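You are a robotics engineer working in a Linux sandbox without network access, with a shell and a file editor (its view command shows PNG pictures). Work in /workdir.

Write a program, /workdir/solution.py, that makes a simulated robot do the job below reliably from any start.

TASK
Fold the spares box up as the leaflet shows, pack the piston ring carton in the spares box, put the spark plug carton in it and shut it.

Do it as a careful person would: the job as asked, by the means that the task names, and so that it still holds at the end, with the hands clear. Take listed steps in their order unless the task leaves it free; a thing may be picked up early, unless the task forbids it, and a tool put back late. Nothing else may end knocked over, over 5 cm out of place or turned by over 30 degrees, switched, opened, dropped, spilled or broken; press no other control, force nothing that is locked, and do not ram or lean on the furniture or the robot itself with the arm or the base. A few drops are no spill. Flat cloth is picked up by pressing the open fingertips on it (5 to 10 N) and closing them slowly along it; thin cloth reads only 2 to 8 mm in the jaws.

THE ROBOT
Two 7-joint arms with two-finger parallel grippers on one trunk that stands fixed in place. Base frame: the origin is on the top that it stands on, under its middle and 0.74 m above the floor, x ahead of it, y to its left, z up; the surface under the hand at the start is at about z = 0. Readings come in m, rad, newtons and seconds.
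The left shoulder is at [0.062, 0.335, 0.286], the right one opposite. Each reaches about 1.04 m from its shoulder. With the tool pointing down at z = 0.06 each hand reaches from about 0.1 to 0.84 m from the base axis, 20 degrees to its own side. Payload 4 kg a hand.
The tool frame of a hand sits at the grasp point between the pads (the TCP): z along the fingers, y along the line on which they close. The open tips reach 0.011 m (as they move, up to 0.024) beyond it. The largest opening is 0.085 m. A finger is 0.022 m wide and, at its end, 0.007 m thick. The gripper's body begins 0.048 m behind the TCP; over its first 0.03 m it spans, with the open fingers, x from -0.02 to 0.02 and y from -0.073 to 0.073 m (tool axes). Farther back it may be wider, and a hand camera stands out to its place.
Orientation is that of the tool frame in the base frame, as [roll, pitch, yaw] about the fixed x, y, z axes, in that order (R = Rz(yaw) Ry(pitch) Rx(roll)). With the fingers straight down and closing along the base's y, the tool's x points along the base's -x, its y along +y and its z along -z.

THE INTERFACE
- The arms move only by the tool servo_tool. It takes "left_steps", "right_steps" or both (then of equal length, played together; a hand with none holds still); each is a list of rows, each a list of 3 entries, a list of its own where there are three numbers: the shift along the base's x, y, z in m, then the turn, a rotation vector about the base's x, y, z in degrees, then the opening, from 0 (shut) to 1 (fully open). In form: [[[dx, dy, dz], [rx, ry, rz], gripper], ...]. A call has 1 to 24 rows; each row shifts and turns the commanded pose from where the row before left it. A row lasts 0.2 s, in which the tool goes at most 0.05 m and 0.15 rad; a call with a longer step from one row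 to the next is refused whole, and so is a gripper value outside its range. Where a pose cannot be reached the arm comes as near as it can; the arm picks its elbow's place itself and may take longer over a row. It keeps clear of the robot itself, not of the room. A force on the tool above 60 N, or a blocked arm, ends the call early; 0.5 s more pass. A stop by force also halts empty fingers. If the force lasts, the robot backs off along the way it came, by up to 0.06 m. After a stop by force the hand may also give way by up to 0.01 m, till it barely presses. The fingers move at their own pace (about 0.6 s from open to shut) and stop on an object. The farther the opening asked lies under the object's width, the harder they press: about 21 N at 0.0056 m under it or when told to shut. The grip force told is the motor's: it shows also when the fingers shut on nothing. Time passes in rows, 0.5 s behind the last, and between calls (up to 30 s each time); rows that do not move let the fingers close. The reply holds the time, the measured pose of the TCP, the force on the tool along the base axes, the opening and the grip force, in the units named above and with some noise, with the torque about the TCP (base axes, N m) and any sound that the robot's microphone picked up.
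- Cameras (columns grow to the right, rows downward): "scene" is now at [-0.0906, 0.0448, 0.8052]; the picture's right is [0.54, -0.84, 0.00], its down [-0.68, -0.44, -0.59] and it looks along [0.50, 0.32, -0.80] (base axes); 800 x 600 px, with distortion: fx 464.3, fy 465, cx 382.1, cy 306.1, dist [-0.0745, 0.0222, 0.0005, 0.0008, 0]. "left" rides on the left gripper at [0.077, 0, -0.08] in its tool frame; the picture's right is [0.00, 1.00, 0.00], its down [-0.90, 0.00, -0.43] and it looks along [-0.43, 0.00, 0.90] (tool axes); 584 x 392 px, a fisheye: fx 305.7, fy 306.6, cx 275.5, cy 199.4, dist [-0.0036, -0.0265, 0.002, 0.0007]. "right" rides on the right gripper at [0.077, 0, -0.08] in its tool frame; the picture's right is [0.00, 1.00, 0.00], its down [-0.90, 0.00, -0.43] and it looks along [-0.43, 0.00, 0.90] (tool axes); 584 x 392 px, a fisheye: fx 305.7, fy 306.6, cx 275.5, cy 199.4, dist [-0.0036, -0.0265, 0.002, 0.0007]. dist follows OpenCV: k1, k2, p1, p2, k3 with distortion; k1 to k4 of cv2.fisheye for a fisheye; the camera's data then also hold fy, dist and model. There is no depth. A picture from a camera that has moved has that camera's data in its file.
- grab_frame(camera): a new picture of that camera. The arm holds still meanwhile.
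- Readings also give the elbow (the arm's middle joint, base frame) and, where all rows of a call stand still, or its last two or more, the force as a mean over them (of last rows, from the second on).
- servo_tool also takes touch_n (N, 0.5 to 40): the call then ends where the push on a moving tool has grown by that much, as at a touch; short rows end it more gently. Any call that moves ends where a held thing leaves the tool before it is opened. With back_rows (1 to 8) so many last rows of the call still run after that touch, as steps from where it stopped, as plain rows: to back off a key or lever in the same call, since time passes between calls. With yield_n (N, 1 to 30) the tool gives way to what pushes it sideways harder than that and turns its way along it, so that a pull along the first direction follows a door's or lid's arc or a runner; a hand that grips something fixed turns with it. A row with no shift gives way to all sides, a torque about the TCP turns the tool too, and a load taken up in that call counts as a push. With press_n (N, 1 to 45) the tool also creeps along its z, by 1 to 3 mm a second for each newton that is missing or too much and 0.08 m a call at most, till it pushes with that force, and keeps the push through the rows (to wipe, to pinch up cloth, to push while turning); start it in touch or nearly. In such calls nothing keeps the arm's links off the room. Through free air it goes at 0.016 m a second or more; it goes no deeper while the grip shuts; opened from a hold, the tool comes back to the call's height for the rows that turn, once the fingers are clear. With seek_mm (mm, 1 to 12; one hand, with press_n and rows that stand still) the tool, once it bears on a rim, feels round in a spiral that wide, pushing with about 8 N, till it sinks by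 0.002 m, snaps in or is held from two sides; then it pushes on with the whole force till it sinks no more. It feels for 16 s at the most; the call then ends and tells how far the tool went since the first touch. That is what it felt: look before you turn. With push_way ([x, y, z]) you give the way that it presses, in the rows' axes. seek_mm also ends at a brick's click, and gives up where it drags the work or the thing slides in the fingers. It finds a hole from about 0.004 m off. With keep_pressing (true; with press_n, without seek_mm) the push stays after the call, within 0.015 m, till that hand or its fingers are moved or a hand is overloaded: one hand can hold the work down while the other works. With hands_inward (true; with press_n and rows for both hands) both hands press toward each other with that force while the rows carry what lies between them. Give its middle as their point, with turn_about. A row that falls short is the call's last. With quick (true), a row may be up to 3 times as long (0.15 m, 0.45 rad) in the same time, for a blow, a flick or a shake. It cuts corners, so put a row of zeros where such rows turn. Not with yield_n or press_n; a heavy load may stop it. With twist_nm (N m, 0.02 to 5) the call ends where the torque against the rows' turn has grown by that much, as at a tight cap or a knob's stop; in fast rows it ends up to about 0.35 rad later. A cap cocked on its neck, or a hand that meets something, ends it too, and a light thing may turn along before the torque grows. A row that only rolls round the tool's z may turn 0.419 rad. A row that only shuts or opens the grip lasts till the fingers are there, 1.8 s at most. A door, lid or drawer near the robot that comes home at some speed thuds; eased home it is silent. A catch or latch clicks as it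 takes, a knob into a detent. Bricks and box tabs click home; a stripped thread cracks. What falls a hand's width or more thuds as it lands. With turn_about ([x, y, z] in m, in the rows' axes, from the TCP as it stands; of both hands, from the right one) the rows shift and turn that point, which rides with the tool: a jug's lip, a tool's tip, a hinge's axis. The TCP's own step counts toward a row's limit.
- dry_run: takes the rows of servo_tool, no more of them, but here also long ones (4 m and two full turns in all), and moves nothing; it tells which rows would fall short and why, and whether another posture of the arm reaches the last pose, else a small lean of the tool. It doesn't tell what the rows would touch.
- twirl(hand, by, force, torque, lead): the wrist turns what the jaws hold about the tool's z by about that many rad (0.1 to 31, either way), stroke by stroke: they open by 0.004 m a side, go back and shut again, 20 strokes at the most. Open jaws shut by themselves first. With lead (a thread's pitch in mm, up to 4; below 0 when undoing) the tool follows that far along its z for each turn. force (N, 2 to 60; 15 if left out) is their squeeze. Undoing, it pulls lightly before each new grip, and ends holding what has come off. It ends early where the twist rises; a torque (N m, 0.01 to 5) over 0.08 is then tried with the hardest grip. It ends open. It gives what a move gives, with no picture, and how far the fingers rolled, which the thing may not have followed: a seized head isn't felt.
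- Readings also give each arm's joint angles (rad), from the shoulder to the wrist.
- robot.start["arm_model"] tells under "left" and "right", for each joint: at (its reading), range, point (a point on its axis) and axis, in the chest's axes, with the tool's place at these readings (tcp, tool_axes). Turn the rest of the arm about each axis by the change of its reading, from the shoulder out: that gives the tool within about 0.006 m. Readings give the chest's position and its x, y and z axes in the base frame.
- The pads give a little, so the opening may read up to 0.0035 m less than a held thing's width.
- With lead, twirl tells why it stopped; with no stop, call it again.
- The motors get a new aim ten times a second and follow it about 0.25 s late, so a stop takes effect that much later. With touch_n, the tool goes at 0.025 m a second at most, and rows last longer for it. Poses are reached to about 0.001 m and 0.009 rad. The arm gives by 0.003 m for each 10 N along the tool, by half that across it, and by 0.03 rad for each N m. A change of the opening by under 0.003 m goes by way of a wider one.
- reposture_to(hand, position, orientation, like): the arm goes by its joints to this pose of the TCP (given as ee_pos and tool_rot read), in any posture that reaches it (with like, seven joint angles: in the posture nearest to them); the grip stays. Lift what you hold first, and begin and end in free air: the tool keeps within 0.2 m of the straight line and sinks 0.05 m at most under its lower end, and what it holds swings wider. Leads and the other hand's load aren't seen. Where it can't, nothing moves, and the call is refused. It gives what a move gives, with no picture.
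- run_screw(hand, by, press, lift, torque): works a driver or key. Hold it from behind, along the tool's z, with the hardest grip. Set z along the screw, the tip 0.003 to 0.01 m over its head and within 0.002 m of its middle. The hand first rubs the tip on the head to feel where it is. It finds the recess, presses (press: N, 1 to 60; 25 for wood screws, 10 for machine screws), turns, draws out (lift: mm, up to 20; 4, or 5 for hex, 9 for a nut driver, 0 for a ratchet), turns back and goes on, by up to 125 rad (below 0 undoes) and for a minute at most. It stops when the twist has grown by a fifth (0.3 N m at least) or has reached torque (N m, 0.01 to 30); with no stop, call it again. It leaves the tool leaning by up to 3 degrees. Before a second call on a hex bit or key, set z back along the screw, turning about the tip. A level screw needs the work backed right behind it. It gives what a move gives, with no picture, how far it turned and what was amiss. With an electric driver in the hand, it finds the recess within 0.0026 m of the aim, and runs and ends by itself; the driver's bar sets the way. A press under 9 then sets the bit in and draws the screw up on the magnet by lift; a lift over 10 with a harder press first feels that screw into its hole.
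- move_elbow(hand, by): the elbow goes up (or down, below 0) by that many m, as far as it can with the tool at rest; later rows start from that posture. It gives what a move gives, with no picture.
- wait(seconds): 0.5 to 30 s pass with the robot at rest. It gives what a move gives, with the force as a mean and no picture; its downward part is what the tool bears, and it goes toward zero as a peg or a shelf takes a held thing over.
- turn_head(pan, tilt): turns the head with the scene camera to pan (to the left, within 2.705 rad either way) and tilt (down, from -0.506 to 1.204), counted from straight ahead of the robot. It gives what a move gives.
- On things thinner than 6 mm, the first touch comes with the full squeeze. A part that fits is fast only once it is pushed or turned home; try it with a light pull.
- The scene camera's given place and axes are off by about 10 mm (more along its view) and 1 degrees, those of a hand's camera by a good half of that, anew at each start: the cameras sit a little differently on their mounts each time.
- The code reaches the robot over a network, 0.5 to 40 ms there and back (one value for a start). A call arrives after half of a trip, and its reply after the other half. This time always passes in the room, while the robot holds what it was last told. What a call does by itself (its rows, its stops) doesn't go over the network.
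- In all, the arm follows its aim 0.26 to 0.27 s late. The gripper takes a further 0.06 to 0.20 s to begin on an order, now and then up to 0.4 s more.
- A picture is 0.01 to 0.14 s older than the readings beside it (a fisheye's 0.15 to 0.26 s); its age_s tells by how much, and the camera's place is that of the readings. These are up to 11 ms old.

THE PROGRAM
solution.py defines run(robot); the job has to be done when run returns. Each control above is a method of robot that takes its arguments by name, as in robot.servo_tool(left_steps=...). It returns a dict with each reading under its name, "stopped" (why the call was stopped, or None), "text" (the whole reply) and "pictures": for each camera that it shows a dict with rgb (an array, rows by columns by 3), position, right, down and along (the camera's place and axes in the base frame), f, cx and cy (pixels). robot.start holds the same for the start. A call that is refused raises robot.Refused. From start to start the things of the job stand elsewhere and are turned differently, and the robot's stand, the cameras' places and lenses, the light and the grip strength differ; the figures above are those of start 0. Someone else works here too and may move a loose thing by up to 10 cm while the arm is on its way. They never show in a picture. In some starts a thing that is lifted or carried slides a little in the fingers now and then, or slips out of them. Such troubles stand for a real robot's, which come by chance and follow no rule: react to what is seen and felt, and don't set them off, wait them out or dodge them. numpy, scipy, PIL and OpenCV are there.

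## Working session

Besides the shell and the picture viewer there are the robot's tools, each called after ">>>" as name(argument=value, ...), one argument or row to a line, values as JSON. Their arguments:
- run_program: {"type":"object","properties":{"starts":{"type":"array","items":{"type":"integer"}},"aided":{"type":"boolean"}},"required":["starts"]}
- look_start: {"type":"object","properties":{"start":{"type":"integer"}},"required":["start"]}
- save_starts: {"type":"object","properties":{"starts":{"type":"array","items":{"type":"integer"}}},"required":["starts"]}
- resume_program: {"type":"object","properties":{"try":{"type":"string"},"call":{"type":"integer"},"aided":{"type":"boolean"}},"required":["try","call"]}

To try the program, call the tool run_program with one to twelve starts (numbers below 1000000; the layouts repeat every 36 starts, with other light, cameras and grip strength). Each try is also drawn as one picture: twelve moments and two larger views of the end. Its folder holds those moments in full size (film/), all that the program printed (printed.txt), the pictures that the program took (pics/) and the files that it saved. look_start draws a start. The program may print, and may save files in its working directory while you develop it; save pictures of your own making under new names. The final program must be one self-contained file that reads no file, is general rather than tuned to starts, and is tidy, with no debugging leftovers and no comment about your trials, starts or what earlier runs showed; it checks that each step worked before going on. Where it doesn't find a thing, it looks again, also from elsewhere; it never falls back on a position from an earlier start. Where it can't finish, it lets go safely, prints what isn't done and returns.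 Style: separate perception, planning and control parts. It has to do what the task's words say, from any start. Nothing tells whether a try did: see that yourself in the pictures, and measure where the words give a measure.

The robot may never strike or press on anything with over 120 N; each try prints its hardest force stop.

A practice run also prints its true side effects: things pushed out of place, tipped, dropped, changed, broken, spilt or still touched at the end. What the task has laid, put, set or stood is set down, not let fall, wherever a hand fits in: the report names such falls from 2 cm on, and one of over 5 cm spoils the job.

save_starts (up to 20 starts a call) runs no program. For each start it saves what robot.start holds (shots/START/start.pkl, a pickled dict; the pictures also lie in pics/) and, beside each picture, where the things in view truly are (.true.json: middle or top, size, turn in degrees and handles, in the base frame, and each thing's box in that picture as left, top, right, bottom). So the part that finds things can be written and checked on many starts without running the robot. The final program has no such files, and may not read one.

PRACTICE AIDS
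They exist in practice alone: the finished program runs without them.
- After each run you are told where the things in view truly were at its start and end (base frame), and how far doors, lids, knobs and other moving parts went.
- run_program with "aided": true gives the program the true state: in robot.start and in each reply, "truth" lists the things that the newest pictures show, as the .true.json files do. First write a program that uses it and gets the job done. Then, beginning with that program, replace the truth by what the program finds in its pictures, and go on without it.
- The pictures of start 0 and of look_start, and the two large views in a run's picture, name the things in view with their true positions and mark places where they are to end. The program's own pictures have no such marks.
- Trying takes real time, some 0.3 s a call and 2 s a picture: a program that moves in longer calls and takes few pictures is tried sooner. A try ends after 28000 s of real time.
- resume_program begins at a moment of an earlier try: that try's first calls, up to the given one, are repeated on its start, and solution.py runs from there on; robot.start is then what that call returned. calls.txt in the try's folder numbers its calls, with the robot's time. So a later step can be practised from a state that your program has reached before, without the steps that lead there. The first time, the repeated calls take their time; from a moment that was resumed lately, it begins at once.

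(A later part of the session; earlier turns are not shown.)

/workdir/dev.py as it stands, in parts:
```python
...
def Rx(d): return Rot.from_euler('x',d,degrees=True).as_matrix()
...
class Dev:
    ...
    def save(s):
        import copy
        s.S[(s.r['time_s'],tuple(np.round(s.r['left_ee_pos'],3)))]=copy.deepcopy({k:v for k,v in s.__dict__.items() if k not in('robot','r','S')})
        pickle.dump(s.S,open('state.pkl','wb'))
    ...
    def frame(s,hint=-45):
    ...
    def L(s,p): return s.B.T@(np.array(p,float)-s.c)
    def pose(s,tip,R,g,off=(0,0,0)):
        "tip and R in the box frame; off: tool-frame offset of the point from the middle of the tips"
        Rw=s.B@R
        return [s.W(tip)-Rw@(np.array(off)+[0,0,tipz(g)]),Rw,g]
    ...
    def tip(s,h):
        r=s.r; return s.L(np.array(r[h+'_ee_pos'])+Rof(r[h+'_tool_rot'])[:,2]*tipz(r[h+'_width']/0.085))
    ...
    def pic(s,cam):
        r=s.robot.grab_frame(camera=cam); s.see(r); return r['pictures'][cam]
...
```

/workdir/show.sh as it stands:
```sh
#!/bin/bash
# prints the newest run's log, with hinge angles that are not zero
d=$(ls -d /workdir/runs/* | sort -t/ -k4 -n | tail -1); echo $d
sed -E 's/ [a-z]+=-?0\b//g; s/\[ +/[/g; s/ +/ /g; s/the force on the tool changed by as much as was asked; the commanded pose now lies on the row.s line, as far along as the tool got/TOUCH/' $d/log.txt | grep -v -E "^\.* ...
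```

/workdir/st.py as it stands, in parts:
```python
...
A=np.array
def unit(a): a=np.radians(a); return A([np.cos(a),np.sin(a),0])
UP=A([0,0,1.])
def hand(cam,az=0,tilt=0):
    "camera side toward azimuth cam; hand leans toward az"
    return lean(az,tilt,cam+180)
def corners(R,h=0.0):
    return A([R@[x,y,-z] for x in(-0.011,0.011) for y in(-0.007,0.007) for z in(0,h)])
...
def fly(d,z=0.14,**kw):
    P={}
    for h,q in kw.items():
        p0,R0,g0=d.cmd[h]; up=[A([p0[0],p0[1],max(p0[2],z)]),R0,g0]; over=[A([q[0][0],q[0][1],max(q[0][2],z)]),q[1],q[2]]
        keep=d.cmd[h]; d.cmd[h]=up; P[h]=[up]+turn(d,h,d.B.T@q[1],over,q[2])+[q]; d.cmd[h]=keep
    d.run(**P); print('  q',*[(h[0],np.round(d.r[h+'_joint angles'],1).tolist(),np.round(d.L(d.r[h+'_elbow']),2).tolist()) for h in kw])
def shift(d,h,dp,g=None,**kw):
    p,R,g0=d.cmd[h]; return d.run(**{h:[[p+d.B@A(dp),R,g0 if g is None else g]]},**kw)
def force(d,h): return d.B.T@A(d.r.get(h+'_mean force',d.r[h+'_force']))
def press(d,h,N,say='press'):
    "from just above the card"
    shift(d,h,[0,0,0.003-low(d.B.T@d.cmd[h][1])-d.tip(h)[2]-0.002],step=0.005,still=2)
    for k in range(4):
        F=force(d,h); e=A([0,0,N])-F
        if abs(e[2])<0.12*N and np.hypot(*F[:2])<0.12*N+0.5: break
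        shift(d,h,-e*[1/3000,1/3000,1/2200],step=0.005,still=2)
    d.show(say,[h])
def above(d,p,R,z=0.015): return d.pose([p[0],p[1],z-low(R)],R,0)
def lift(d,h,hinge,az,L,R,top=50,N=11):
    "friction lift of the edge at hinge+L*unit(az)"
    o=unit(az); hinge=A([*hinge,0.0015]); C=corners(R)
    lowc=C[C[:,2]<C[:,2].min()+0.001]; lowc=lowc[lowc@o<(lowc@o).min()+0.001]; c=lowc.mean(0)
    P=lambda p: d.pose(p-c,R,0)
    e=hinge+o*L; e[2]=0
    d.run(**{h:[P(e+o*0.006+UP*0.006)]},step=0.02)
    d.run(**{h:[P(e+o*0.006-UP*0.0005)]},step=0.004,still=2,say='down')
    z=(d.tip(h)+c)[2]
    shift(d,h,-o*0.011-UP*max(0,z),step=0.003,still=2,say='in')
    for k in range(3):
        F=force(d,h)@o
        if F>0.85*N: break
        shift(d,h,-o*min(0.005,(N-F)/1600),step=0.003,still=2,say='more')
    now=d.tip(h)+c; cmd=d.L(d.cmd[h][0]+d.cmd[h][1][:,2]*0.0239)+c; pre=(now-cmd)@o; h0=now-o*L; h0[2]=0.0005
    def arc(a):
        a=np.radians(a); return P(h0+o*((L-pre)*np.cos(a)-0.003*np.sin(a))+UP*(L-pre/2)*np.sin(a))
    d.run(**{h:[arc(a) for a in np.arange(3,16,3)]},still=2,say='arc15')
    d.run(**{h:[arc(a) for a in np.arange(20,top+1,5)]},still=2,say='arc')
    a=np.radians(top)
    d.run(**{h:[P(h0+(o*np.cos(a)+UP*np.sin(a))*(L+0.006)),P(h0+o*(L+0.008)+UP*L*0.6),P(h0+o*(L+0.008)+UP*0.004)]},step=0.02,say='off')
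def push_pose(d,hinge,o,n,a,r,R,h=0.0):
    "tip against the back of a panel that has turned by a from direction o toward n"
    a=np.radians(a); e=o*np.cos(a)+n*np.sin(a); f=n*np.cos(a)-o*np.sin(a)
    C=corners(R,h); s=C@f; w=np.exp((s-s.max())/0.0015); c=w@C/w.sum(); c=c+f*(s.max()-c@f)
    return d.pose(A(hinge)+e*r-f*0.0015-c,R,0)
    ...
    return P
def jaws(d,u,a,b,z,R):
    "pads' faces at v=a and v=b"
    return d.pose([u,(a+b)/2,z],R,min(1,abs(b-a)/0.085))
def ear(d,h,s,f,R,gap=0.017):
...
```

```bash
cd /workdir && python3 - <<'E'
s=open('st.py').read()
s=s[:s.index('def jaws(')]+'''def ear(d,h,s,f,cam,pitch=0,gap=0.012,tilt=18):
    "s side sign, f front sign"
    Q=Rx(-s*tilt); R=Q@hand(cam,0,pitch); O=A([0,0.0865*s,0.0015])
    J=lambda u,a,b,w=0.017: d.pose(O+Q@[f*u,-s*(a+b)/2,w],R,min(1,abs(b-a)/0.085))
    fly(d,z=0.09,**{h:J(0.118,-0.026,-0.026,0.075)})
    d.run(**{h:[J(0.118,-0.026,-0.026)]},step=0.02)
    d.run(**{h:[J(0.118,0.005,0.005)]},step=0.01,still=1,say='e25')
    d.run(**{h:[J(0.116,0.02,0.02),J(0.105,0.027,0.027)]},step=0.01,still=1,say='e55')
    d.run(**{h:[J(0.105,0.027,-0.014)]},still=3,say='open')
    d.run(**{h:[J(0.085,0.030,-0.012),J(0.06,0.032,-0.008),J(0.036,0.028,-0.003)]},step=0.01,still=2,say='e130')
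    d.run(**{h:[J(0.036,0.028+(gap-0.029)*k,-0.003+0.002*k) for k in(0.25,0.5,0.75,1)]},still=3,say='pinch')
    d.run(**{h:[J(0.036,0.026,-0.006),J(0.036,0.026,-0.006),J(0.036,0.026,-0.006,0.07)]},step=0.015,still=2,say='off')
'''
open('st.py','w').write(s)
E
cat > solution.py <<'E'
import sys; sys.path.insert(0,'/workdir')
from st import *
def run(robot):
    d=Dev(robot); d.frame()
    P=lambda a: push_pose(d,A([0,-0.0865,0.0015]),unit(-90),UP,a,0.042,hand(0,-90,np.interp(a,[60,120],[0,12])))
    d.run(right=[P(a) for a in(80,100,120,135,142,148)],still=2,say='148')
    d.run(right=[P(a) for a in(140,120,100,80,60)],say='back')
    shift(d,'right',[0,-0.01,0.03])
    ear(d,'right',-1,-1,0,8)
    ear(d,'right',-1,1,0)
    shift(d,'left',[0,0,0.03],say='off'); d.frame()
    RH=hand(0,-85,15)
    fly(d,z=0.10,left=d.pose([0,0.15,0.08],hand(180,90,18),0),right=d.pose([0.0,-0.03,0.08],RH,0))
    fly(d,z=0.05,right=above(d,(0,-0.01),RH,0.02))
    press(d,'right',12)
    for f in(-1,1): ear(d,'left',1,f,180)
    shift(d,'right',[0,0,0.03],say='off'); d.frame()
    fly(d,z=0.12,left=d.pose([-0.05,0.0,0.12],hand(150,150,20),0),right=d.pose([0.19,0,0.1],hand(0,-90,20),0))
    d.pic('scene'); d.pic('right')
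E
```

```text
(no output)
```

>>> resume_program(
  try="013_start14",
  call=42,
  aided=true,
)

```text
start 14: the program ran to its end; ended at 167 s after 47 calls; force stops 0; side effects: none; picture: runs/017_start14/film.png
truly, at the start (base frame, m): spares box middle [0.421, 0.282, 0.002], turned 48.0 degrees; piston ring carton middle [0.58, 0.014, 0.009], turned 60.0 degrees; spares box inside top [0.42, 0.283, 0.003], turned 48.0 degrees; spark plug carton middle [0.673, 0.068, 0.011], turned 50.0 degrees; spares box right back ear middle [0.424, 0.43, 0.002], turned to 0.0 degrees (shut 90.0, open 0.0); spares box right side middle [0.496, 0.365, 0.002], turned to -0.0 degrees (shut 90.0, open 0.0); spares box back wall middle [0.349, 0.347, 0.002], turned to -0.0 degrees (shut 90.0, open 0.0); spares box right lid wing middle [0.346, 0.486, 0.002], turned to 0.0 degrees (shut 90.0, open 0.0); spares box right front ear middle [0.569, 0.3, 0.002], turned to -0.0 degrees (shut 90.0, open 0.0); bottle cap middle [0.587, -0.615, 0.194], turned 135.0 degrees; spares box lid middle [0.28, 0.408, 0.002], turned to 0.0 degrees (shut 90.0, open 0.0); spares box front wall middle [0.494, 0.217, 0.002], turned to -0.0 degrees (shut 90.0, open 0.0); spares box wall top middle [0.515, 0.197, 0.002], turned to -0.0 degrees (shut 90.0, open 0.0); spares box left back ear middle [0.274, 0.263, 0.002], turned to 0.0 degrees (shut 90.0, open 0.0); spares box left side middle [0.346, 0.198, 0.002], turned to -0.0 degrees (shut 90.0, open 0.0); spares box inner wall middle [0.536, 0.178, 0.002], turned to -0.0 degrees (shut 90.0, open 0.0)
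truly, at the end (base frame, m): spares box middle [0.463, 0.292, 0.002], turned 45.0 degrees; piston ring carton middle [0.58, 0.014, 0.009], turned 60.0 degrees; spares box inside top [0.461, 0.294, 0.003], turned 45.0 degrees; spark plug carton middle [0.673, 0.068, 0.011], turned 50.0 degrees; spares box right back ear middle [0.465, 0.392, 0.037], turned to 88.8 degrees (shut 90.0, open 0.0); spares box inner wall middle [0.571, 0.183, 0.002], turned to -0.0 degrees (shut 90.0, open 0.0); spares box left back ear middle [0.366, 0.291, 0.036], turned to 91.1 degrees (shut 90.0, open 0.0); spares box wall top middle [0.551, 0.203, 0.002], turned to -0.0 degrees (shut 90.0, open 0.0); spares box back wall middle [0.394, 0.361, 0.002], turned to 0.0 degrees (shut 90.0, open 0.0); spares box front wall middle [0.531, 0.223, 0.002], turned to 0.0 degrees (shut 90.0, open 0.0); spares box right side middle [0.532, 0.361, 0.025], turned to 64.4 degrees (shut 90.0, open 0.0); spares box left front ear middle [0.461, 0.196, 0.036], turned to 91.5 degrees (shut 90.0, open 0.0); spares box left side middle [0.394, 0.225, 0.025], turned to 67.9 degrees (shut 90.0, open 0.0); spares box right front ear middle [0.561, 0.294, 0.037], turned to 90.0 degrees (shut 90.0, open 0.0); spares box lid middle [0.329, 0.427, 0.002], turned to -0.0 degrees (shut 90.0, open 0.0); spares box right lid wing middle [0.399, 0.5, 0.002], turned to 0.0 degrees (shut 90.0, open 0.0)
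truly, parts that move: spares box right back ear turns from 90 (shut) to 0 (open) degrees: 0 at the start, -1.3 to 168.6 on the way, 88.8 at the end; spares box right side turns from 90 (shut) to 0 (open) degrees: -0 at the start, -0 to 76.9 on the way, 64.4 at the end; spares box back wall turns from 90 (shut) to 0 (open) degrees: -0 at the start, -0 to 0.1 on the way, 0 at the end; spares box right lid wing turns from 90 (shut) to 0 (open) degrees: 0 at the start, 0 to 0 on the way, 0 at the end; spares box right front ear turns from 90 (shut) to 0 (open) degrees: -0 at the start, -1.3 to 170.3 on the way, 90 at the end; spares box lid turns from 90 (shut) to 0 (open) degrees: 0 at the start, -0.1 to 0 on the way, -0 at the end; spares box front wall turns from 90 (shut) to 0 (open) degrees: -0 at the start, -0 to -0 on the way, 0 at the end; spares box wall top turns from 90 (shut) to 0 (open) degrees: -0 at the start, -0 to -0 on the way, -0 at the end
```

```bash
cd /workdir && ./show.sh | cut -c1-200; d=$(ls -d runs/* | tail -1); tail -3 $d/calls.txt; ls $d/pics
```

```text
/workdir/runs/017_start14
resumed from /workdir/runs/013_start14/state.pkl
148 t=89.5 r:tip[-0.8 -60.3 26.4] e[-0.8 -2.1 2.6] F[1. -8.2 6. ] w0 box[0. 0. 1.] y0 t0 | lbe=-12 lfe=-12 ls=140 rbe=-1 rfe=-1 rs=70 
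back t=91.2 r:tip[-1. -116.5 37.3] e[-1.1 -0.7 0.2] F[0.5 0.5 -0.3] w0 box[0. 0. 2.] y0 t0 | ls=74 rbe=-1 rfe=-1 rs=70 
 q ('r', [1.6, 0.9, 0.6, 1.5, -0.8, 0.7, -1.4], [-0.06, -0.49, 0.56])
e25 t=96.4 r:tip[-118.7 -87.6 19. ] e[-0.6 -0.6 -0.2] F[-1.1 -0.5 -1.2] w0 box[0. 0. 2.] y0 t0 | lbe=19 ls=79 rbe=-1 rfe=-1 rs=70 
e55 t=98.0 r:tip[-105.6 -65.7 25.9] e[-0.6 0.3 -0.1] F[-0.8 0.3 0.4] w0 box[0. 0. 2.] y0 t0 | lbe=54 ls=80 rbe=-1 rfe=-1 rs=70 
open t=99.4 r:tip[-105.5 -85.4 19.8] e[-0.5 0.1 0.1] F[-0.6 -1. -0.2] w41 box[0. 0. 2.] y0 t0 | lbe=54 ls=81 rbe=-1 rfe=-1 rs=70 
e130 t=102.1 r:tip[-36.9 -80. 21. ] e[-1. -0.2 -0.5] F[-0.1 -0.1 -0. ] w31 box[0. 0. 2.] y0 t0 | lbe=148 ls=69 rbe=-1 rfe=-1 rs=70 
pinch t=104.6 r:tip[-36.8 -87.5 19.1] e[-0.9 -0.5 -0.2] F[-0.1 -0.7 -0.1] w12 box[0. 0. 2.] y0 t0 | lbe=168 ls=72 rbe=-1 rfe=-1 rs=70 
off t=106.8 r:tip[-36.8 -99. 71.2] e[-0.9 -0.4 0. ] F[0.4 -0.3 0.2] w32 box[0. 0. 2.] y0 t0 | lbe=91 ls=68 rbe=-1 rfe=-1 rs=70 
 q ('r', [1.2, 0.8, 0.6, 1.7, -0.7, 0.6, -1.0], [0.04, -0.46, 0.59])
e25 t=111.2 r:tip[117.2 -87.2 19. ] e[-0.9 -0.2 -0.2] F[0.1 -0.8 -1.5] w0 box[0. 0. 2.] y0 t0 | lbe=91 lfe=20 ls=79 rbe=-1 rfe=-1 rs=70 
e55 t=112.8 r:tip[103.9 -66.4 26.4] e[-1.2 -0.4 0.4] F[0.4 -0.3 0. ] w0 box[0. 0. 2.] y0 t0 | lbe=91 lfe=53 ls=79 rbe=-1 rfe=-1 rs=70 
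open t=114.2 r:tip[104.2 -85.6 19.6] e[-0.9 -0.1 -0. ] F[0.6 -0.8 -0.2] w40 box[0. 0. 2.] y0 t0 | lbe=91 lfe=54 ls=79 rbe=-1 rfe=-1 rs=70 
e130 t=117.0 r:tip[34.7 -78.8 22. ] e[-1.3 1.1 0.4] F[0.2 0.1 0. ] w32 box[0. 0. 2.] y0 t0 | lbe=91 lfe=147 ls=71 rbe=-1 rfe=-1 rs=70 
pinch t=118.9 r:tip[35.3 -86.8 18.3] e[-0.8 0.1 -0.9] F[0.3 -0.9 -0.1] w11 box[0. 0. 2.] y0 t0 | lbe=91 lfe=172 ls=76 rbe=-1 rfe=-1 rs=70 
off t=121.1 r:tip[34.7 -98.4 70.9] e[-1.4 0.1 -0.3] F[0.2 -0. 0.5] w32 box[0. 0. 2.] y0 t0 | lbe=91 lfe=92 ls=68 rbe=-1 rfe=-1 rs=70 
off t=121.8 l:tip[-2.4 27.1 25.1] e[-0.5 1.1 -0.6] F[-1.6 -0.7 -0.4] w0 box[-0. -0. 2.] y0 t0 | lbe=91 lfe=92 ls=68 rbe=-1 rfe=-1 rs=70 
 q ('l', [0.1, 1.0, 0.7, 1.2, -0.7, 1.5, -1.7], [-0.05, -0.03, 0.52]) ('r', [1.3, 1.0, 0.7, 1.1, -0.7, 1.0, -1.4], [-0.02, -0.41, 0.51])
 q ('r', [1.3, 1.1, 0.7, 1.0, -0.7, 0.9, -1.4], [-0.02, -0.39, 0.46])
press t=134.6 r:tip[-0.1 -10.1 3.2] e[-1.3 2.3 8.7] F[0.5 -1.9 10.8] w0 box[-0. 0. 2.] y0 t0 | lbe=91 lfe=92 ls=68 rbe=-1 rfe=-1 rs=70 
 q ('l', [-0.0, 0.9, 0.7, 1.5, -0.6, 1.3, -1.4], [-0.09, -0.02, 0.55])
e25 t=139.1 l:tip[-119.2 89.1 18.3] e[-1.2 2.1 -0.9] F[-0.9 0.8 -0.6] w0 box[-0. 0. 2.] y0 t0 | lbe=91 lfe=92 ls=68 rbe=21 rfe=-1 rs=74 
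e55 t=140.6 l:tip[-105.5 68.1 25.9] e[-0.5 2.1 -0.1] F[-0.8 0.2 0.3] w0 box[-0. 0. 2.] y0 t0 | lbe=91 lfe=92 ls=68 rbe=53 rfe=-1 rs=73 
open t=142.0 l:tip[-106.5 88.9 19.4] e[-1.5 3.3 -0.3] F[-0.5 0.8 -0.1] w41 box[-0. 0. 2.] y0 t0 | lbe=91 lfe=92 ls=68 rbe=52 rfe=-1 rs=73 
e130 t=144.7 l:tip[-37. 81.6 21.1] e[-1.1 1.7 -0.4] F[-0.1 -0.5 0.2] w31 box[-0. 0. 2.] y0 t0 | lbe=91 lfe=92 ls=68 rbe=148 rfe=-1 rs=68 
pinch t=146.7 l:tip[-37.8 88.9 18.5] e[-1.8 1.9 -0.7] F[0.2 0. -0.2] w12 box[-0. 0. 2.] y0 t0 | lbe=91 lfe=92 ls=68 rbe=169 rfe=-1 rs=70 
off t=148.9 l:tip[-37. 99.8 71.2] e[-1.1 1.2 0.1] F[-0.2 0.1 0.5] w32 box[-0. 0. 2.] y0 t0 | lbe=91 lfe=92 ls=68 rbe=89 rfe=-1 rs=65 
 q ('l', [0.2, 1.1, 0.7, 0.9, -0.7, 1.6, -2.0], [-0.01, -0.03, 0.47])
e25 t=153.5 l:tip[116.6 88.8 19. ] e[-1.5 1.8 -0.2] F[0.6 0.4 -1.2] w0 box[-0. 0. 2.] y0 t0 | lbe=91 lfe=92 ls=68 rbe=89 rfe=19 rs=77 
e55 t=155.1 l:tip[103.5 68.7 25.4] e[-1.6 2.6 -0.6] F[-0.5 0.6 -0.2] w0 box[-0. 0. 2.] y0 t0 | lbe=91 lfe=92 ls=68 rbe=89 rfe=52 rs=77 
open t=156.4 l:tip[103.1 88.2 18.2] e[-2. 2.6 -1.5] F[0.7 0.4 -0.1] w41 box[-0. 0. 2.] y0 t0 | lbe=91 lfe=92 ls=68 rbe=89 rfe=54 rs=76 
e130 t=159.2 l:tip[34.8 82.3 21.5] e[-1.4 2.4 -0.1] F[-0. -0.5 -0.1] w32 box[-0. 0. 2.] y0 t0 | lbe=91 lfe=92 ls=68 rbe=89 rfe=150 rs=67 
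pinch t=161.2 l:tip[34.9 89.6 18.8] e[-1.1 2.6 -0.4] F[-0. -0.1 0.3] w12 box[-0. 0. 2.] y0 t0 | lbe=91 lfe=92 ls=68 rbe=89 rfe=170 rs=70 
off t=163.3 l:tip[34.3 101.1 70.8] e[-1.7 2.4 -0.3] F[-0. 0.3 0.5] w32 box[-0. 0. 2.] y0 t0 | lbe=91 lfe=92 ls=68 rbe=89 rfe=90 rs=64 
off t=164.2 r:tip[1.9 -13. 23. ] e[0.6 -0.4 -1.4] F[0.5 -0.4 0. ] w0 box[1. -1. 2.] y0 t0 | lbe=91 lfe=92 ls=68 rbe=89 rfe=90 rs=64 
 q ('l', [0.1, 0.4, 0.6, 2.1, -0.8, 0.9, -0.9], [-0.17, -0.15, 0.67]) ('r', [1.0, 0.9, 0.6, 1.1, -0.7, 0.9, -1.1], [0.08, -0.38, 0.53])
87 167.0 s servo_tool
88 167.1 s grab_frame
89 167.1 s grab_frame
113_scene.json
113_scene.png
114_right.json
114_right.png
```

```bash
cd /workdir && python3 - <<'E'
from PIL import Image
a=Image.open('runs/017_start14/pics/113_scene.png').crop((260,150,560,400)).resize((720,600),Image.LANCZOS)
b=Image.open('runs/017_start14/pics/114_right.png')
m=Image.new('RGB',(1304,600)); m.paste(a,(0,0)); m.paste(b,(720,0)); m.save('v/a.png')
E
```

```text
(no output)
```

View /workdir/v/a.png

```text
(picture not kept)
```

```bash
cd /workdir && python3 - <<'E'
s=open('st.py').read()
s=s.replace("def lift(d,h,hinge,az,L,R,top=50,N=11):","def lift(d,h,hinge,az,L,R,top=50,N=11,off=True):")
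s=s.replace("""    a=np.radians(top)
""","""    if not off: return
    a=np.radians(top)
""")
s+='''def tipat(d,p,R,f):
    "the corner of the closed tip that leads along f, at p"
    C=corners(R); s=C@A(f); w=np.exp((s-s.max())/0.0015); return d.pose(A(p)-w@C/w.sum(),R,0)
'''
open('st.py','w').write(s)
E
cat > solution.py <<'E'
import sys; sys.path.insert(0,'/workdir')
from st import *
def run(robot):
    d=Dev(robot); d.frame()
    RH=hand(170,170,12); RL=hand(0,-90,12)
    fly(d,z=0.09,left=above(d,(-0.03,0),RH,0.02),right=d.pose([0.2,0,0.04],RL,0))
    press(d,'left',22)
    lift(d,'right',(0.0715,0),0,0.1072,RL,top=35,N=8,off=False)
    T=lambda u,z,R=RL: tipat(d,[u,0,z],R,[-1,0,0])
    d.run(right=[T(0.145,0.07),T(0.125,0.082)],step=0.01,still=2,say='60')
    d.run(right=[T(0.095,0.088)],step=0.01,still=2,say='78')
    d.run(right=[T(0.074,0.09)],step=0.01,still=2,say='90')
    for u,z in((0.064,0.09),(0.054,0.089),(0.044,0.085),(0.034,0.078),(0.027,0.068),(0.024,0.058)):
        d.run(right=[T(u,z,hand(0,-50,np.interp(u,[0.03,0.07],[20,14])))],step=0.005,still=2,say='roll')
    d.pic('scene')
E
```

```text
(no output)
```

>>> resume_program(
  try="017_start14",
  call=87,
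  aided=true,
)

```text
start 14: the program ran to its end; ended at 199 s after 21 calls; force stops 0; side effects: spares box is still touched; picture: runs/018_start14/film.png
truly, at the start (base frame, m): spares box middle [0.421, 0.282, 0.002], turned 48.0 degrees; piston ring carton middle [0.58, 0.014, 0.009], turned 60.0 degrees; spares box inside top [0.42, 0.283, 0.003], turned 48.0 degrees; spark plug carton middle [0.673, 0.068, 0.011], turned 50.0 degrees; spares box right back ear middle [0.424, 0.43, 0.002], turned to 0.0 degrees (shut 90.0, open 0.0); spares box right side middle [0.496, 0.365, 0.002], turned to -0.0 degrees (shut 90.0, open 0.0); spares box back wall middle [0.349, 0.347, 0.002], turned to -0.0 degrees (shut 90.0, open 0.0); spares box right lid wing middle [0.346, 0.486, 0.002], turned to 0.0 degrees (shut 90.0, open 0.0); spares box right front ear middle [0.569, 0.3, 0.002], turned to -0.0 degrees (shut 90.0, open 0.0); bottle cap middle [0.587, -0.615, 0.194], turned 135.0 degrees; spares box lid middle [0.28, 0.408, 0.002], turned to 0.0 degrees (shut 90.0, open 0.0); spares box front wall middle [0.494, 0.217, 0.002], turned to -0.0 degrees (shut 90.0, open 0.0); spares box wall top middle [0.515, 0.197, 0.002], turned to -0.0 degrees (shut 90.0, open 0.0); spares box left back ear middle [0.274, 0.263, 0.002], turned to 0.0 degrees (shut 90.0, open 0.0); spares box left side middle [0.346, 0.198, 0.002], turned to -0.0 degrees (shut 90.0, open 0.0); spares box inner wall middle [0.536, 0.178, 0.002], turned to -0.0 degrees (shut 90.0, open 0.0)
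truly, at the end (base frame, m): spares box middle [0.462, 0.292, 0.001], turned 45.0 degrees; piston ring carton middle [0.58, 0.014, 0.009], turned 60.0 degrees; spares box inside top [0.461, 0.294, 0.003], turned 45.0 degrees; spark plug carton middle [0.673, 0.068, 0.011], turned 50.0 degrees; spares box back wall middle [0.394, 0.362, 0.001], turned to 0.1 degrees (shut 90.0, open 0.0); spares box right back ear middle [0.465, 0.392, 0.037], turned to 88.8 degrees (shut 90.0, open 0.0); spares box left back ear middle [0.365, 0.292, 0.036], turned to 91.1 degrees (shut 90.0, open 0.0); spares box left front ear middle [0.461, 0.196, 0.036], turned to 91.4 degrees (shut 90.0, open 0.0); spares box right front ear middle [0.561, 0.294, 0.037], turned to 90.0 degrees (shut 90.0, open 0.0); spares box front wall middle [0.531, 0.223, 0.002], turned to 1.2 degrees (shut 90.0, open 0.0); spares box right side middle [0.532, 0.361, 0.025], turned to 64.4 degrees (shut 90.0, open 0.0); spares box left side middle [0.394, 0.225, 0.025], turned to 67.9 degrees (shut 90.0, open 0.0); spares box wall top middle [0.551, 0.203, 0.003], turned to -1.1 degrees (shut 90.0, open 0.0); spares box inner wall middle [0.571, 0.182, 0.002], turned to -1.1 degrees (shut 90.0, open 0.0); spares box lid middle [0.33, 0.427, 0.002], turned to -0.1 degrees (shut 90.0, open 0.0); spares box right lid wing middle [0.4, 0.501, 0.002], turned to 0.0 degrees (shut 90.0, open 0.0)
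truly, parts that move: spares box right back ear turns from 90 (shut) to 0 (open) degrees: 0 at the start, -1.3 to 168.6 on the way, 88.8 at the end; spares box right side turns from 90 (shut) to 0 (open) degrees: -0 at the start, -0 to 76.9 on the way, 64.4 at the end; spares box back wall turns from 90 (shut) to 0 (open) degrees: -0 at the start, -0 to 0.1 on the way, 0.1 at the end; spares box right lid wing turns from 90 (shut) to 0 (open) degrees: 0 at the start, 0 to 0 on the way, 0 at the end; spares box right front ear turns from 90 (shut) to 0 (open) degrees: -0 at the start, -1.3 to 170.3 on the way, 90 at the end; spares box lid turns from 90 (shut) to 0 (open) degrees: 0 at the start, -0.1 to 0 on the way, -0.1 at the end; spares box front wall turns from 90 (shut) to 0 (open) degrees: -0 at the start, -0 to 7.2 on the way, 1.2 at the end; spares box wall top turns from 90 (shut) to 0 (open) degrees: -0 at the start, -1.1 to 7.6 on the way, -1.1 at the end
```

```bash
cd /workdir && ./show.sh | cut -c1-220; d=$(ls -d runs/* | tail -1); tail -3 $d/calls.txt; ls $d/pics
```

```text
/workdir/runs/018_start14
resumed from /workdir/runs/017_start14/state.pkl
 q ('l', [0.2, 0.6, 0.5, 2.2, -1.1, 0.6, -1.0], [-0.11, -0.13, 0.63]) ('r', [1.0, 1.1, 0.6, 0.9, -0.7, 1.0, -1.2], [0.1, -0.35, 0.47])
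press t=173.3 l:tip[-31. 2.4 4.8] e[-0.2 3.4 8. ] F[-0. -0.5 22.1] w0 box[0. 0. 1.] y0 t0 | lbe=91 lfe=92 ls=68 rbe=89 rfe=90 rs=64 
down t=176.4 r:tip[195.3 6.8 0.9] e[-0.5 -0.1 -0. ] F[0. -0. 0.8] w0 box[0. 0. 1.] y0 t0 | lbe=91 lfe=92 ls=68 rbe=89 rfe=90 rs=64 
in t=178.2 r:tip[189.3 6.8 0.8] e[4.4 -0.2 -0.1] F[5.3 -1.3 3.8] w0 box[0. 0. 1.] y0 t0 | lbe=91 lfe=92 ls=68 rbe=89 rfe=90 rs=64 
more t=179.3 r:tip[189.3 6.7 0.9] e[6. -0.3 -0. ] F[6.2 0.8 3. ] w0 box[0. 0. 1.] y0 t0 | lbe=91 lfe=92 ls=68 rbe=89 rfe=90 rs=64 
more t=180.5 r:tip[189.4 6.7 0.9] e[7.1 -0.3 -0. ] F[7.4 1. 3. ] w0 box[0. 0. 1.] y0 t0 | lbe=91 lfe=92 ls=68 rbe=89 rfe=90 rs=64 
arc15 t=182.4 r:tip[184.8 6.2 27.2] e[6.7 -0.6 -1.5] F[7.2 1. 0.7] w0 box[-0. -0. 1.] y0 t0 | fw=7 iw=7 lbe=91 lfe=92 ls=68 rbe=89 rfe=90 rs=64 wt=8 
arc t=185.0 r:tip[161.6 6.6 60.5] e[-0.6 -0.2 -0.8] F[-0.3 0.2 0.1] w0 box[-0. -0. 1.] y0 t0 | fw=1 iw=-1 lbe=91 lfe=91 ls=68 rbe=89 rfe=90 rs=64 wt=-1 
60 t=186.9 r:tip[136.1 -0.3 81.5] e[-0. -0.3 -0.5] F[-0. -0.2 0.4] w0 box[-0. -0. 1.] y0 t0 | fw=1 iw=-1 lbe=91 lfe=91 ls=68 rbe=89 rfe=90 rs=64 wt=-1 
78 t=188.7 r:tip[106. -0.5 87.8] e[-0.1 -0.5 -0.2] F[-0.2 -0.2 0. ] w0 box[-0. -0. 1.] y0 t0 | fw=1 iw=-1 lbe=91 lfe=91 ls=68 rbe=89 rfe=90 rs=64 wt=-1 
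90 t=190.3 r:tip[85.1 -0.3 89.8] e[0. -0.3 -0.2] F[-0.1 -0. 0.2] w0 box[-0. -0. 1.] y0 t0 | fw=1 iw=-1 lbe=91 lfe=91 ls=68 rbe=89 rfe=90 rs=64 wt=-1 
roll t=191.6 r:tip[74.6 0.7 88.9] e[-0.3 -0. 0.6] F[0.1 0. -0.3] w0 box[-0. -0. 1.] y0 t0 | fw=1 iw=-1 lbe=91 lfe=91 ls=68 rbe=89 rfe=90 rs=64 wt=-1 
roll t=193.0 r:tip[64.6 0.7 87.3] e[-0.2 -0.2 0.1] F[0.2 -0.3 0.1] w0 box[-0. -0. 1.] y0 t0 | fw=1 iw=-1 lbe=91 lfe=91 ls=68 rbe=89 rfe=90 rs=64 wt=-1 
roll t=194.6 r:tip[54.8 0.9 82.7] e[-0. -0.1 -0.4] F[-0.1 0.4 0.3] w0 box[-0. -0. 1.] y0 t0 | fw=1 iw=-1 lbe=91 lfe=91 ls=68 rbe=89 rfe=90 rs=64 wt=-1 
roll t=196.1 r:tip[45.3 1.6 76.2] e[0.5 0.3 0.3] F[0.1 0.2 -0. ] w0 box[-0. -0. 1.] y0 t0 | fw=1 iw=-1 lbe=91 lfe=91 ls=68 rbe=89 rfe=90 rs=64 wt=-1 
roll t=197.7 r:tip[38.2 1.3 65.4] e[0.5 0.1 -0.4] F[0.2 0.3 -0.1] w0 box[-0. -0. 1.] y0 t0 | fw=1 iw=-1 lbe=91 lfe=91 ls=68 rbe=89 rfe=90 rs=64 wt=-1 
roll t=199.2 r:tip[34.8 1.3 55.9] e[0.1 0.1 0.1] F[-0. 0.1 0. ] w0 box[-0. -0. 1.] y0 t0 | fw=1 iw=-1 lbe=91 lfe=91 ls=68 rbe=89 rfe=90 rs=64 wt=-1 
106 197.7 s servo_tool
107 199.2 s servo_tool
108 199.3 s grab_frame
138_scene.json
138_scene.png
```

```bash
cd /workdir && python3 - <<'E'
s=open('st.py').read()
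s+='''def meet(d,h,e,o,R,N=11):
    "tip on the table against the edge at e; returns the leading edge's offset, where the edge is, and the preload"
    C=corners(R); lowc=C[C[:,2]<C[:,2].min()+0.001]; lowc=lowc[lowc@o<(lowc@o).min()+0.001]; c=lowc.mean(0)
    P=lambda p: d.pose(p-c,R,0); e=A([e[0],e[1],0])
    d.run(**{h:[P(e+o*0.006+UP*0.006)]},step=0.02)
    d.run(**{h:[P(e+o*0.006-UP*0.0007)]},step=0.004,still=2,say='down')
    shift(d,h,-o*0.011-UP*max(0,(d.tip(h)+c)[2]),step=0.003,still=2,say='in')
    for k in range(3):
        F=force(d,h)@o
        if F>0.85*N: break
        shift(d,h,-o*min(0.005,(N-F)/1600),step=0.003,still=2,say='more')
    now=d.tip(h)+c; cmd=d.L(d.cmd[h][0]+d.cmd[h][1][:,2]*0.0239)+c
    return P,now,(now-cmd)@o
def curl(th,ph,r=0.0493,v=0):
    D=lambda a: A([np.cos(np.radians(a)),0,np.sin(np.radians(a))])
    return A([0.0715,v,0.0015])+0.051*D(th)+0.0069*D(th+ph/2)+r*D(th+ph)
'''
open('st.py','w').write(s)
E
cat > solution.py <<'E'
import sys; sys.path.insert(0,'/workdir')
from st import *
def run(robot):
    d=Dev(robot); d.frame(); v=-0.018
    RH=hand(170,170,12); RL=hand(0)
    fly(d,z=0.09,left=above(d,(-0.03,v),RH,0.02),right=d.pose([0.2,v,0.04],RL,0))
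    press(d,'left',22)
    P,now,pre=meet(d,'right',(0.1787,v),unit(0),RL,10)
    Q=lambda th,ph: P(now+curl(th,ph)-curl(0,0)-A([np.interp(th,[0,7,25],[pre,pre,0.003]),0,0.0005]))
    for ths in((1.5,3,4.5,6),(8,10,12,14),(17,20,23,26)): d.run(right=[Q(t,2*t) for t in ths],still=2,say='curl%d'%ths[-1])
    d.run(right=[P(curl(20,40,v=v)+[0.01,0,-0.004]),P(A([0.195,v,0.03]))],step=0.01,still=1,say='off')
    R=hand(90,-90,8)
    T=lambda p,R=R: tipat(d,p,R,[-1,0,0])
    fly(d,z=0.03,right=T([0.195,v,0.02]))
    for th,ph in((20,40),(30,55),(40,62),(55,70),(70,78),(85,88)):
        a=np.radians(th+ph); p=curl(th,ph,0.036,v)+0.0015*A([np.sin(a),0,-np.cos(a)])
        if th+ph<90: p[0]=curl(th,ph)[0]
        d.run(right=[T(p-[0.002,0,0])],step=0.008,still=2,say='roll%d'%th)
    d.pic('scene')
E
```

```text
(no output)
```

>>> resume_program(
  try="017_start14",
  call=87,
  aided=true,
)

```text
start 14: the program ran to its end; ended at 203 s after 21 calls; force stops 0; side effects: spares box is still touched; picture: runs/019_start14/film.png
truly, at the start (base frame, m): spares box middle [0.421, 0.282, 0.002], turned 48.0 degrees; piston ring carton middle [0.58, 0.014, 0.009], turned 60.0 degrees; spares box inside top [0.42, 0.283, 0.003], turned 48.0 degrees; spark plug carton middle [0.673, 0.068, 0.011], turned 50.0 degrees; spares box right back ear middle [0.424, 0.43, 0.002], turned to 0.0 degrees (shut 90.0, open 0.0); spares box right side middle [0.496, 0.365, 0.002], turned to -0.0 degrees (shut 90.0, open 0.0); spares box back wall middle [0.349, 0.347, 0.002], turned to -0.0 degrees (shut 90.0, open 0.0); spares box right lid wing middle [0.346, 0.486, 0.002], turned to 0.0 degrees (shut 90.0, open 0.0); spares box right front ear middle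 [0.569, 0.3, 0.002], turned to -0.0 degrees (shut 90.0, open 0.0); bottle cap middle [0.587, -0.615, 0.194], turned 135.0 degrees; spares box lid middle [0.28, 0.408, 0.002], turned to 0.0 degrees (shut 90.0, open 0.0); spares box front wall middle [0.494, 0.217, 0.002], turned to -0.0 degrees (shut 90.0, open 0.0); spares box wall top middle [0.515, 0.197, 0.002], turned to -0.0 degrees (shut 90.0, open 0.0); spares box left back ear middle [0.274, 0.263, 0.002], turned to 0.0 degrees (shut 90.0, open 0.0); spares box left side middle [0.346, 0.198, 0.002], turned to -0.0 degrees (shut 90.0, open 0.0); spares box inner wall middle [0.536, 0.178, 0.002], turned to -0.0 degrees (shut 90.0, open 0.0)
truly, at the end (base frame, m): spares box middle [0.463, 0.292, 0.001], turned 45.0 degrees; piston ring carton middle [0.58, 0.014, 0.009], turned 60.0 degrees; spares box inside top [0.462, 0.294, 0.003], turned 45.0 degrees; spark plug carton middle [0.673, 0.068, 0.011], turned 50.0 degrees; spares box left back ear middle [0.366, 0.292, 0.036], turned to 91.1 degrees (shut 90.0, open 0.0); spares box back wall middle [0.394, 0.362, 0.001], turned to 0.1 degrees (shut 90.0, open 0.0); spares box left front ear middle [0.461, 0.196, 0.036], turned to 91.4 degrees (shut 90.0, open 0.0); spares box left side middle [0.394, 0.225, 0.025], turned to 67.9 degrees (shut 90.0, open 0.0); spares box right back ear middle [0.465, 0.392, 0.037], turned to 88.8 degrees (shut 90.0, open 0.0); spares box front wall middle [0.531, 0.223, 0.002], turned to 0.1 degrees (shut 90.0, open 0.0); spares box right front ear middle [0.561, 0.294, 0.037], turned to 90.0 degrees (shut 90.0, open 0.0); spares box right side middle [0.532, 0.361, 0.025], turned to 64.4 degrees (shut 90.0, open 0.0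); spares box wall top middle [0.551, 0.203, 0.002], turned to 4.9 degrees (shut 90.0, open 0.0); spares box inner wall middle [0.571, 0.182, 0.004], turned to -1.5 degrees (shut 90.0, open 0.0); spares box lid middle [0.33, 0.427, 0.002], turned to -0.1 degrees (shut 90.0, open 0.0); spares box left lid wing middle [0.256, 0.358, 0.002], turned to 0.1 degrees (shut 90.0, open 0.0)
truly, parts that move: spares box right back ear turns from 90 (shut) to 0 (open) degrees: 0 at the start, 0 to 88.8 on the way, 88.8 at the end; spares box right side turns from 90 (shut) to 0 (open) degrees: -0 at the start, -0 to 64.4 on the way, 64.4 at the end; spares box back wall turns from 90 (shut) to 0 (open) degrees: -0 at the start, -0 to 0.2 on the way, 0.1 at the end; spares box right lid wing turns from 90 (shut) to 0 (open) degrees: 0 at the start, 0 to 0 on the way, 0 at the end; spares box right front ear turns from 90 (shut) to 0 (open) degrees: -0 at the start, -0 to 90 on the way, 90 at the end; spares box lid turns from 90 (shut) to 0 (open) degrees: 0 at the start, -0.1 to 0 on the way, -0.1 at the end; spares box front wall turns from 90 (shut) to 0 (open) degrees: -0 at the start, -0 to 12.1 on the way, 0.1 at the end; spares box wall top turns from 90 (shut) to 0 (open) degrees: -0 at the start, -0 to 17.4 on the way, 4.9 at the end
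```

```bash
cd /workdir && ./show.sh | cut -c1-220; d=$(ls -d runs/* | tail -1); tail -3 $d/calls.txt; ls $d/pics
```

```text
/workdir/runs/019_start14
resumed from /workdir/runs/017_start14/state.pkl
 q ('l', [0.3, 0.6, 0.5, 2.2, -1.1, 0.5, -1.0], [-0.11, -0.14, 0.63]) ('r', [0.9, 1.3, 0.7, 0.5, -0.6, 1.5, -1.3], [0.13, -0.32, 0.41])
press t=173.3 l:tip[-31.6 -16.3 4.8] e[-0.6 2.9 7. ] F[-2.1 -1.3 21.9] w0 box[0. 0. 1.] y0 t0 | lbe=91 lfe=92 ls=68 rbe=89 rfe=90 rs=64 
down t=175.7 r:tip[194.8 -17.8 -0. ] e[-0.9 0.3 0.7] F[0.4 -0. 1.3] w0 box[0. 0. 1.] y0 t0 | lbe=91 lfe=92 ls=68 rbe=89 rfe=90 rs=64 
in t=177.5 r:tip[189. -18.2 0.2] e[4.1 -0.2 0.9] F[5.7 -0.8 3.6] w0 box[0. 0. 1.] y0 t0 | lbe=91 lfe=92 ls=68 rbe=89 rfe=90 rs=64 
more t=178.6 r:tip[189. -18.1 0.2] e[6.7 -0.2 0.9] F[7.5 -0.2 3.2] w0 box[0. 0. 1.] y0 t0 | lbe=91 lfe=92 ls=68 rbe=89 rfe=90 rs=64 
more t=179.8 r:tip[189. -18.2 0.2] e[8.2 -0.2 0.9] F[8.6 -0.3 3.4] w0 box[0. 0. 1.] y0 t0 | lbe=91 lfe=92 ls=68 rbe=89 rfe=90 rs=64 
curl6 t=181.6 r:tip[186.4 -18.6 21. ] e[8.5 -0.3 -0.7] F[9.2 0.3 1.5] w0 box[0. 0. 1.] y0 t0 | fw=5 iw=6 lbe=91 lfe=92 ls=68 rbe=89 rfe=90 rs=64 wt=7 
curl14 t=183.3 r:tip[173.7 -18.4 48.4] e[5.9 -0.2 0.1] F[6.7 -0.5 2.3] w0 box[-0. -0. 1.] y0 t0 | fw=12 iw=14 lbe=91 lfe=92 ls=68 rbe=89 rfe=90 rs=64 wt=17 
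curl26 t=185.1 r:tip[139.1 -17.6 75.3] e[-0.1 0.6 -0.4] F[-0.2 -0.2 -0.1] w0 box[0. 0. 1.] y0 t0 | iw=-2 lbe=91 lfe=91 ls=68 rbe=89 rfe=90 rs=64 wt=5 
off t=187.6 r:tip[205.8 -18.9 29.8] e[-0.2 -0.9 -0.2] F[0.9 0.2 0.7] w0 box[0. 0. 1.] y0 t0 | iw=-2 lbe=91 lfe=91 ls=68 rbe=89 rfe=90 rs=64 wt=5 
 q ('r', [0.9, 1.1, 0.4, 0.9, -0.4, 1.1, 0.3], [0.13, -0.35, 0.47])
roll20 t=194.4 r:tip[154.4 -18. 53.7] e[0.1 0. -0.1] F[-0.2 0.2 0.1] w0 box[0. 0. 1.] y0 t0 | iw=-2 lbe=91 lfe=91 ls=68 rbe=89 rfe=90 rs=64 wt=5 
roll30 t=196.1 r:tip[129.1 -17.7 69.2] e[0.5 0.3 0.7] F[-0.2 -0.2 0.2] w0 box[0. 0. 1.] y0 t0 | iw=-2 lbe=91 lfe=91 ls=68 rbe=89 rfe=90 rs=64 wt=5 
roll40 t=197.7 r:tip[112.8 -18.1 76.6] e[1.1 -0.1 0.3] F[0.1 0. 0.1] w0 box[0. 0. 1.] y0 t0 | iw=-2 lbe=91 lfe=91 ls=68 rbe=89 rfe=90 rs=64 wt=5 
roll55 t=199.5 r:tip[86.8 -17.6 80.5] e[0.5 0.4 0. ] F[0.3 -0.1 0. ] w0 box[0. 0. 1.] y0 t0 | iw=-2 lbe=91 lfe=91 ls=68 rbe=89 rfe=90 rs=64 wt=5 
roll70 t=201.2 r:tip[62.6 -18.1 76.5] e[0.7 -0. 0.2] F[0.2 -0.2 0. ] w0 box[0. 0. 1.] y0 t0 | iw=-2 lbe=91 lfe=91 ls=68 rbe=89 rfe=90 rs=64 wt=5 
roll85 t=203.0 r:tip[45.3 -16.3 67.4] e[4.7 1.5 3.8] F[6. -1.3 5.2] w0 box[0. 0. 1.] y0 t0 | iw=-2 lbe=91 lfe=91 ls=68 rbe=89 rfe=90 rs=64 wt=5 
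106 201.2 s servo_tool
107 203.0 s servo_tool
108 203.0 s grab_frame
138_scene.json
138_scene.png
```

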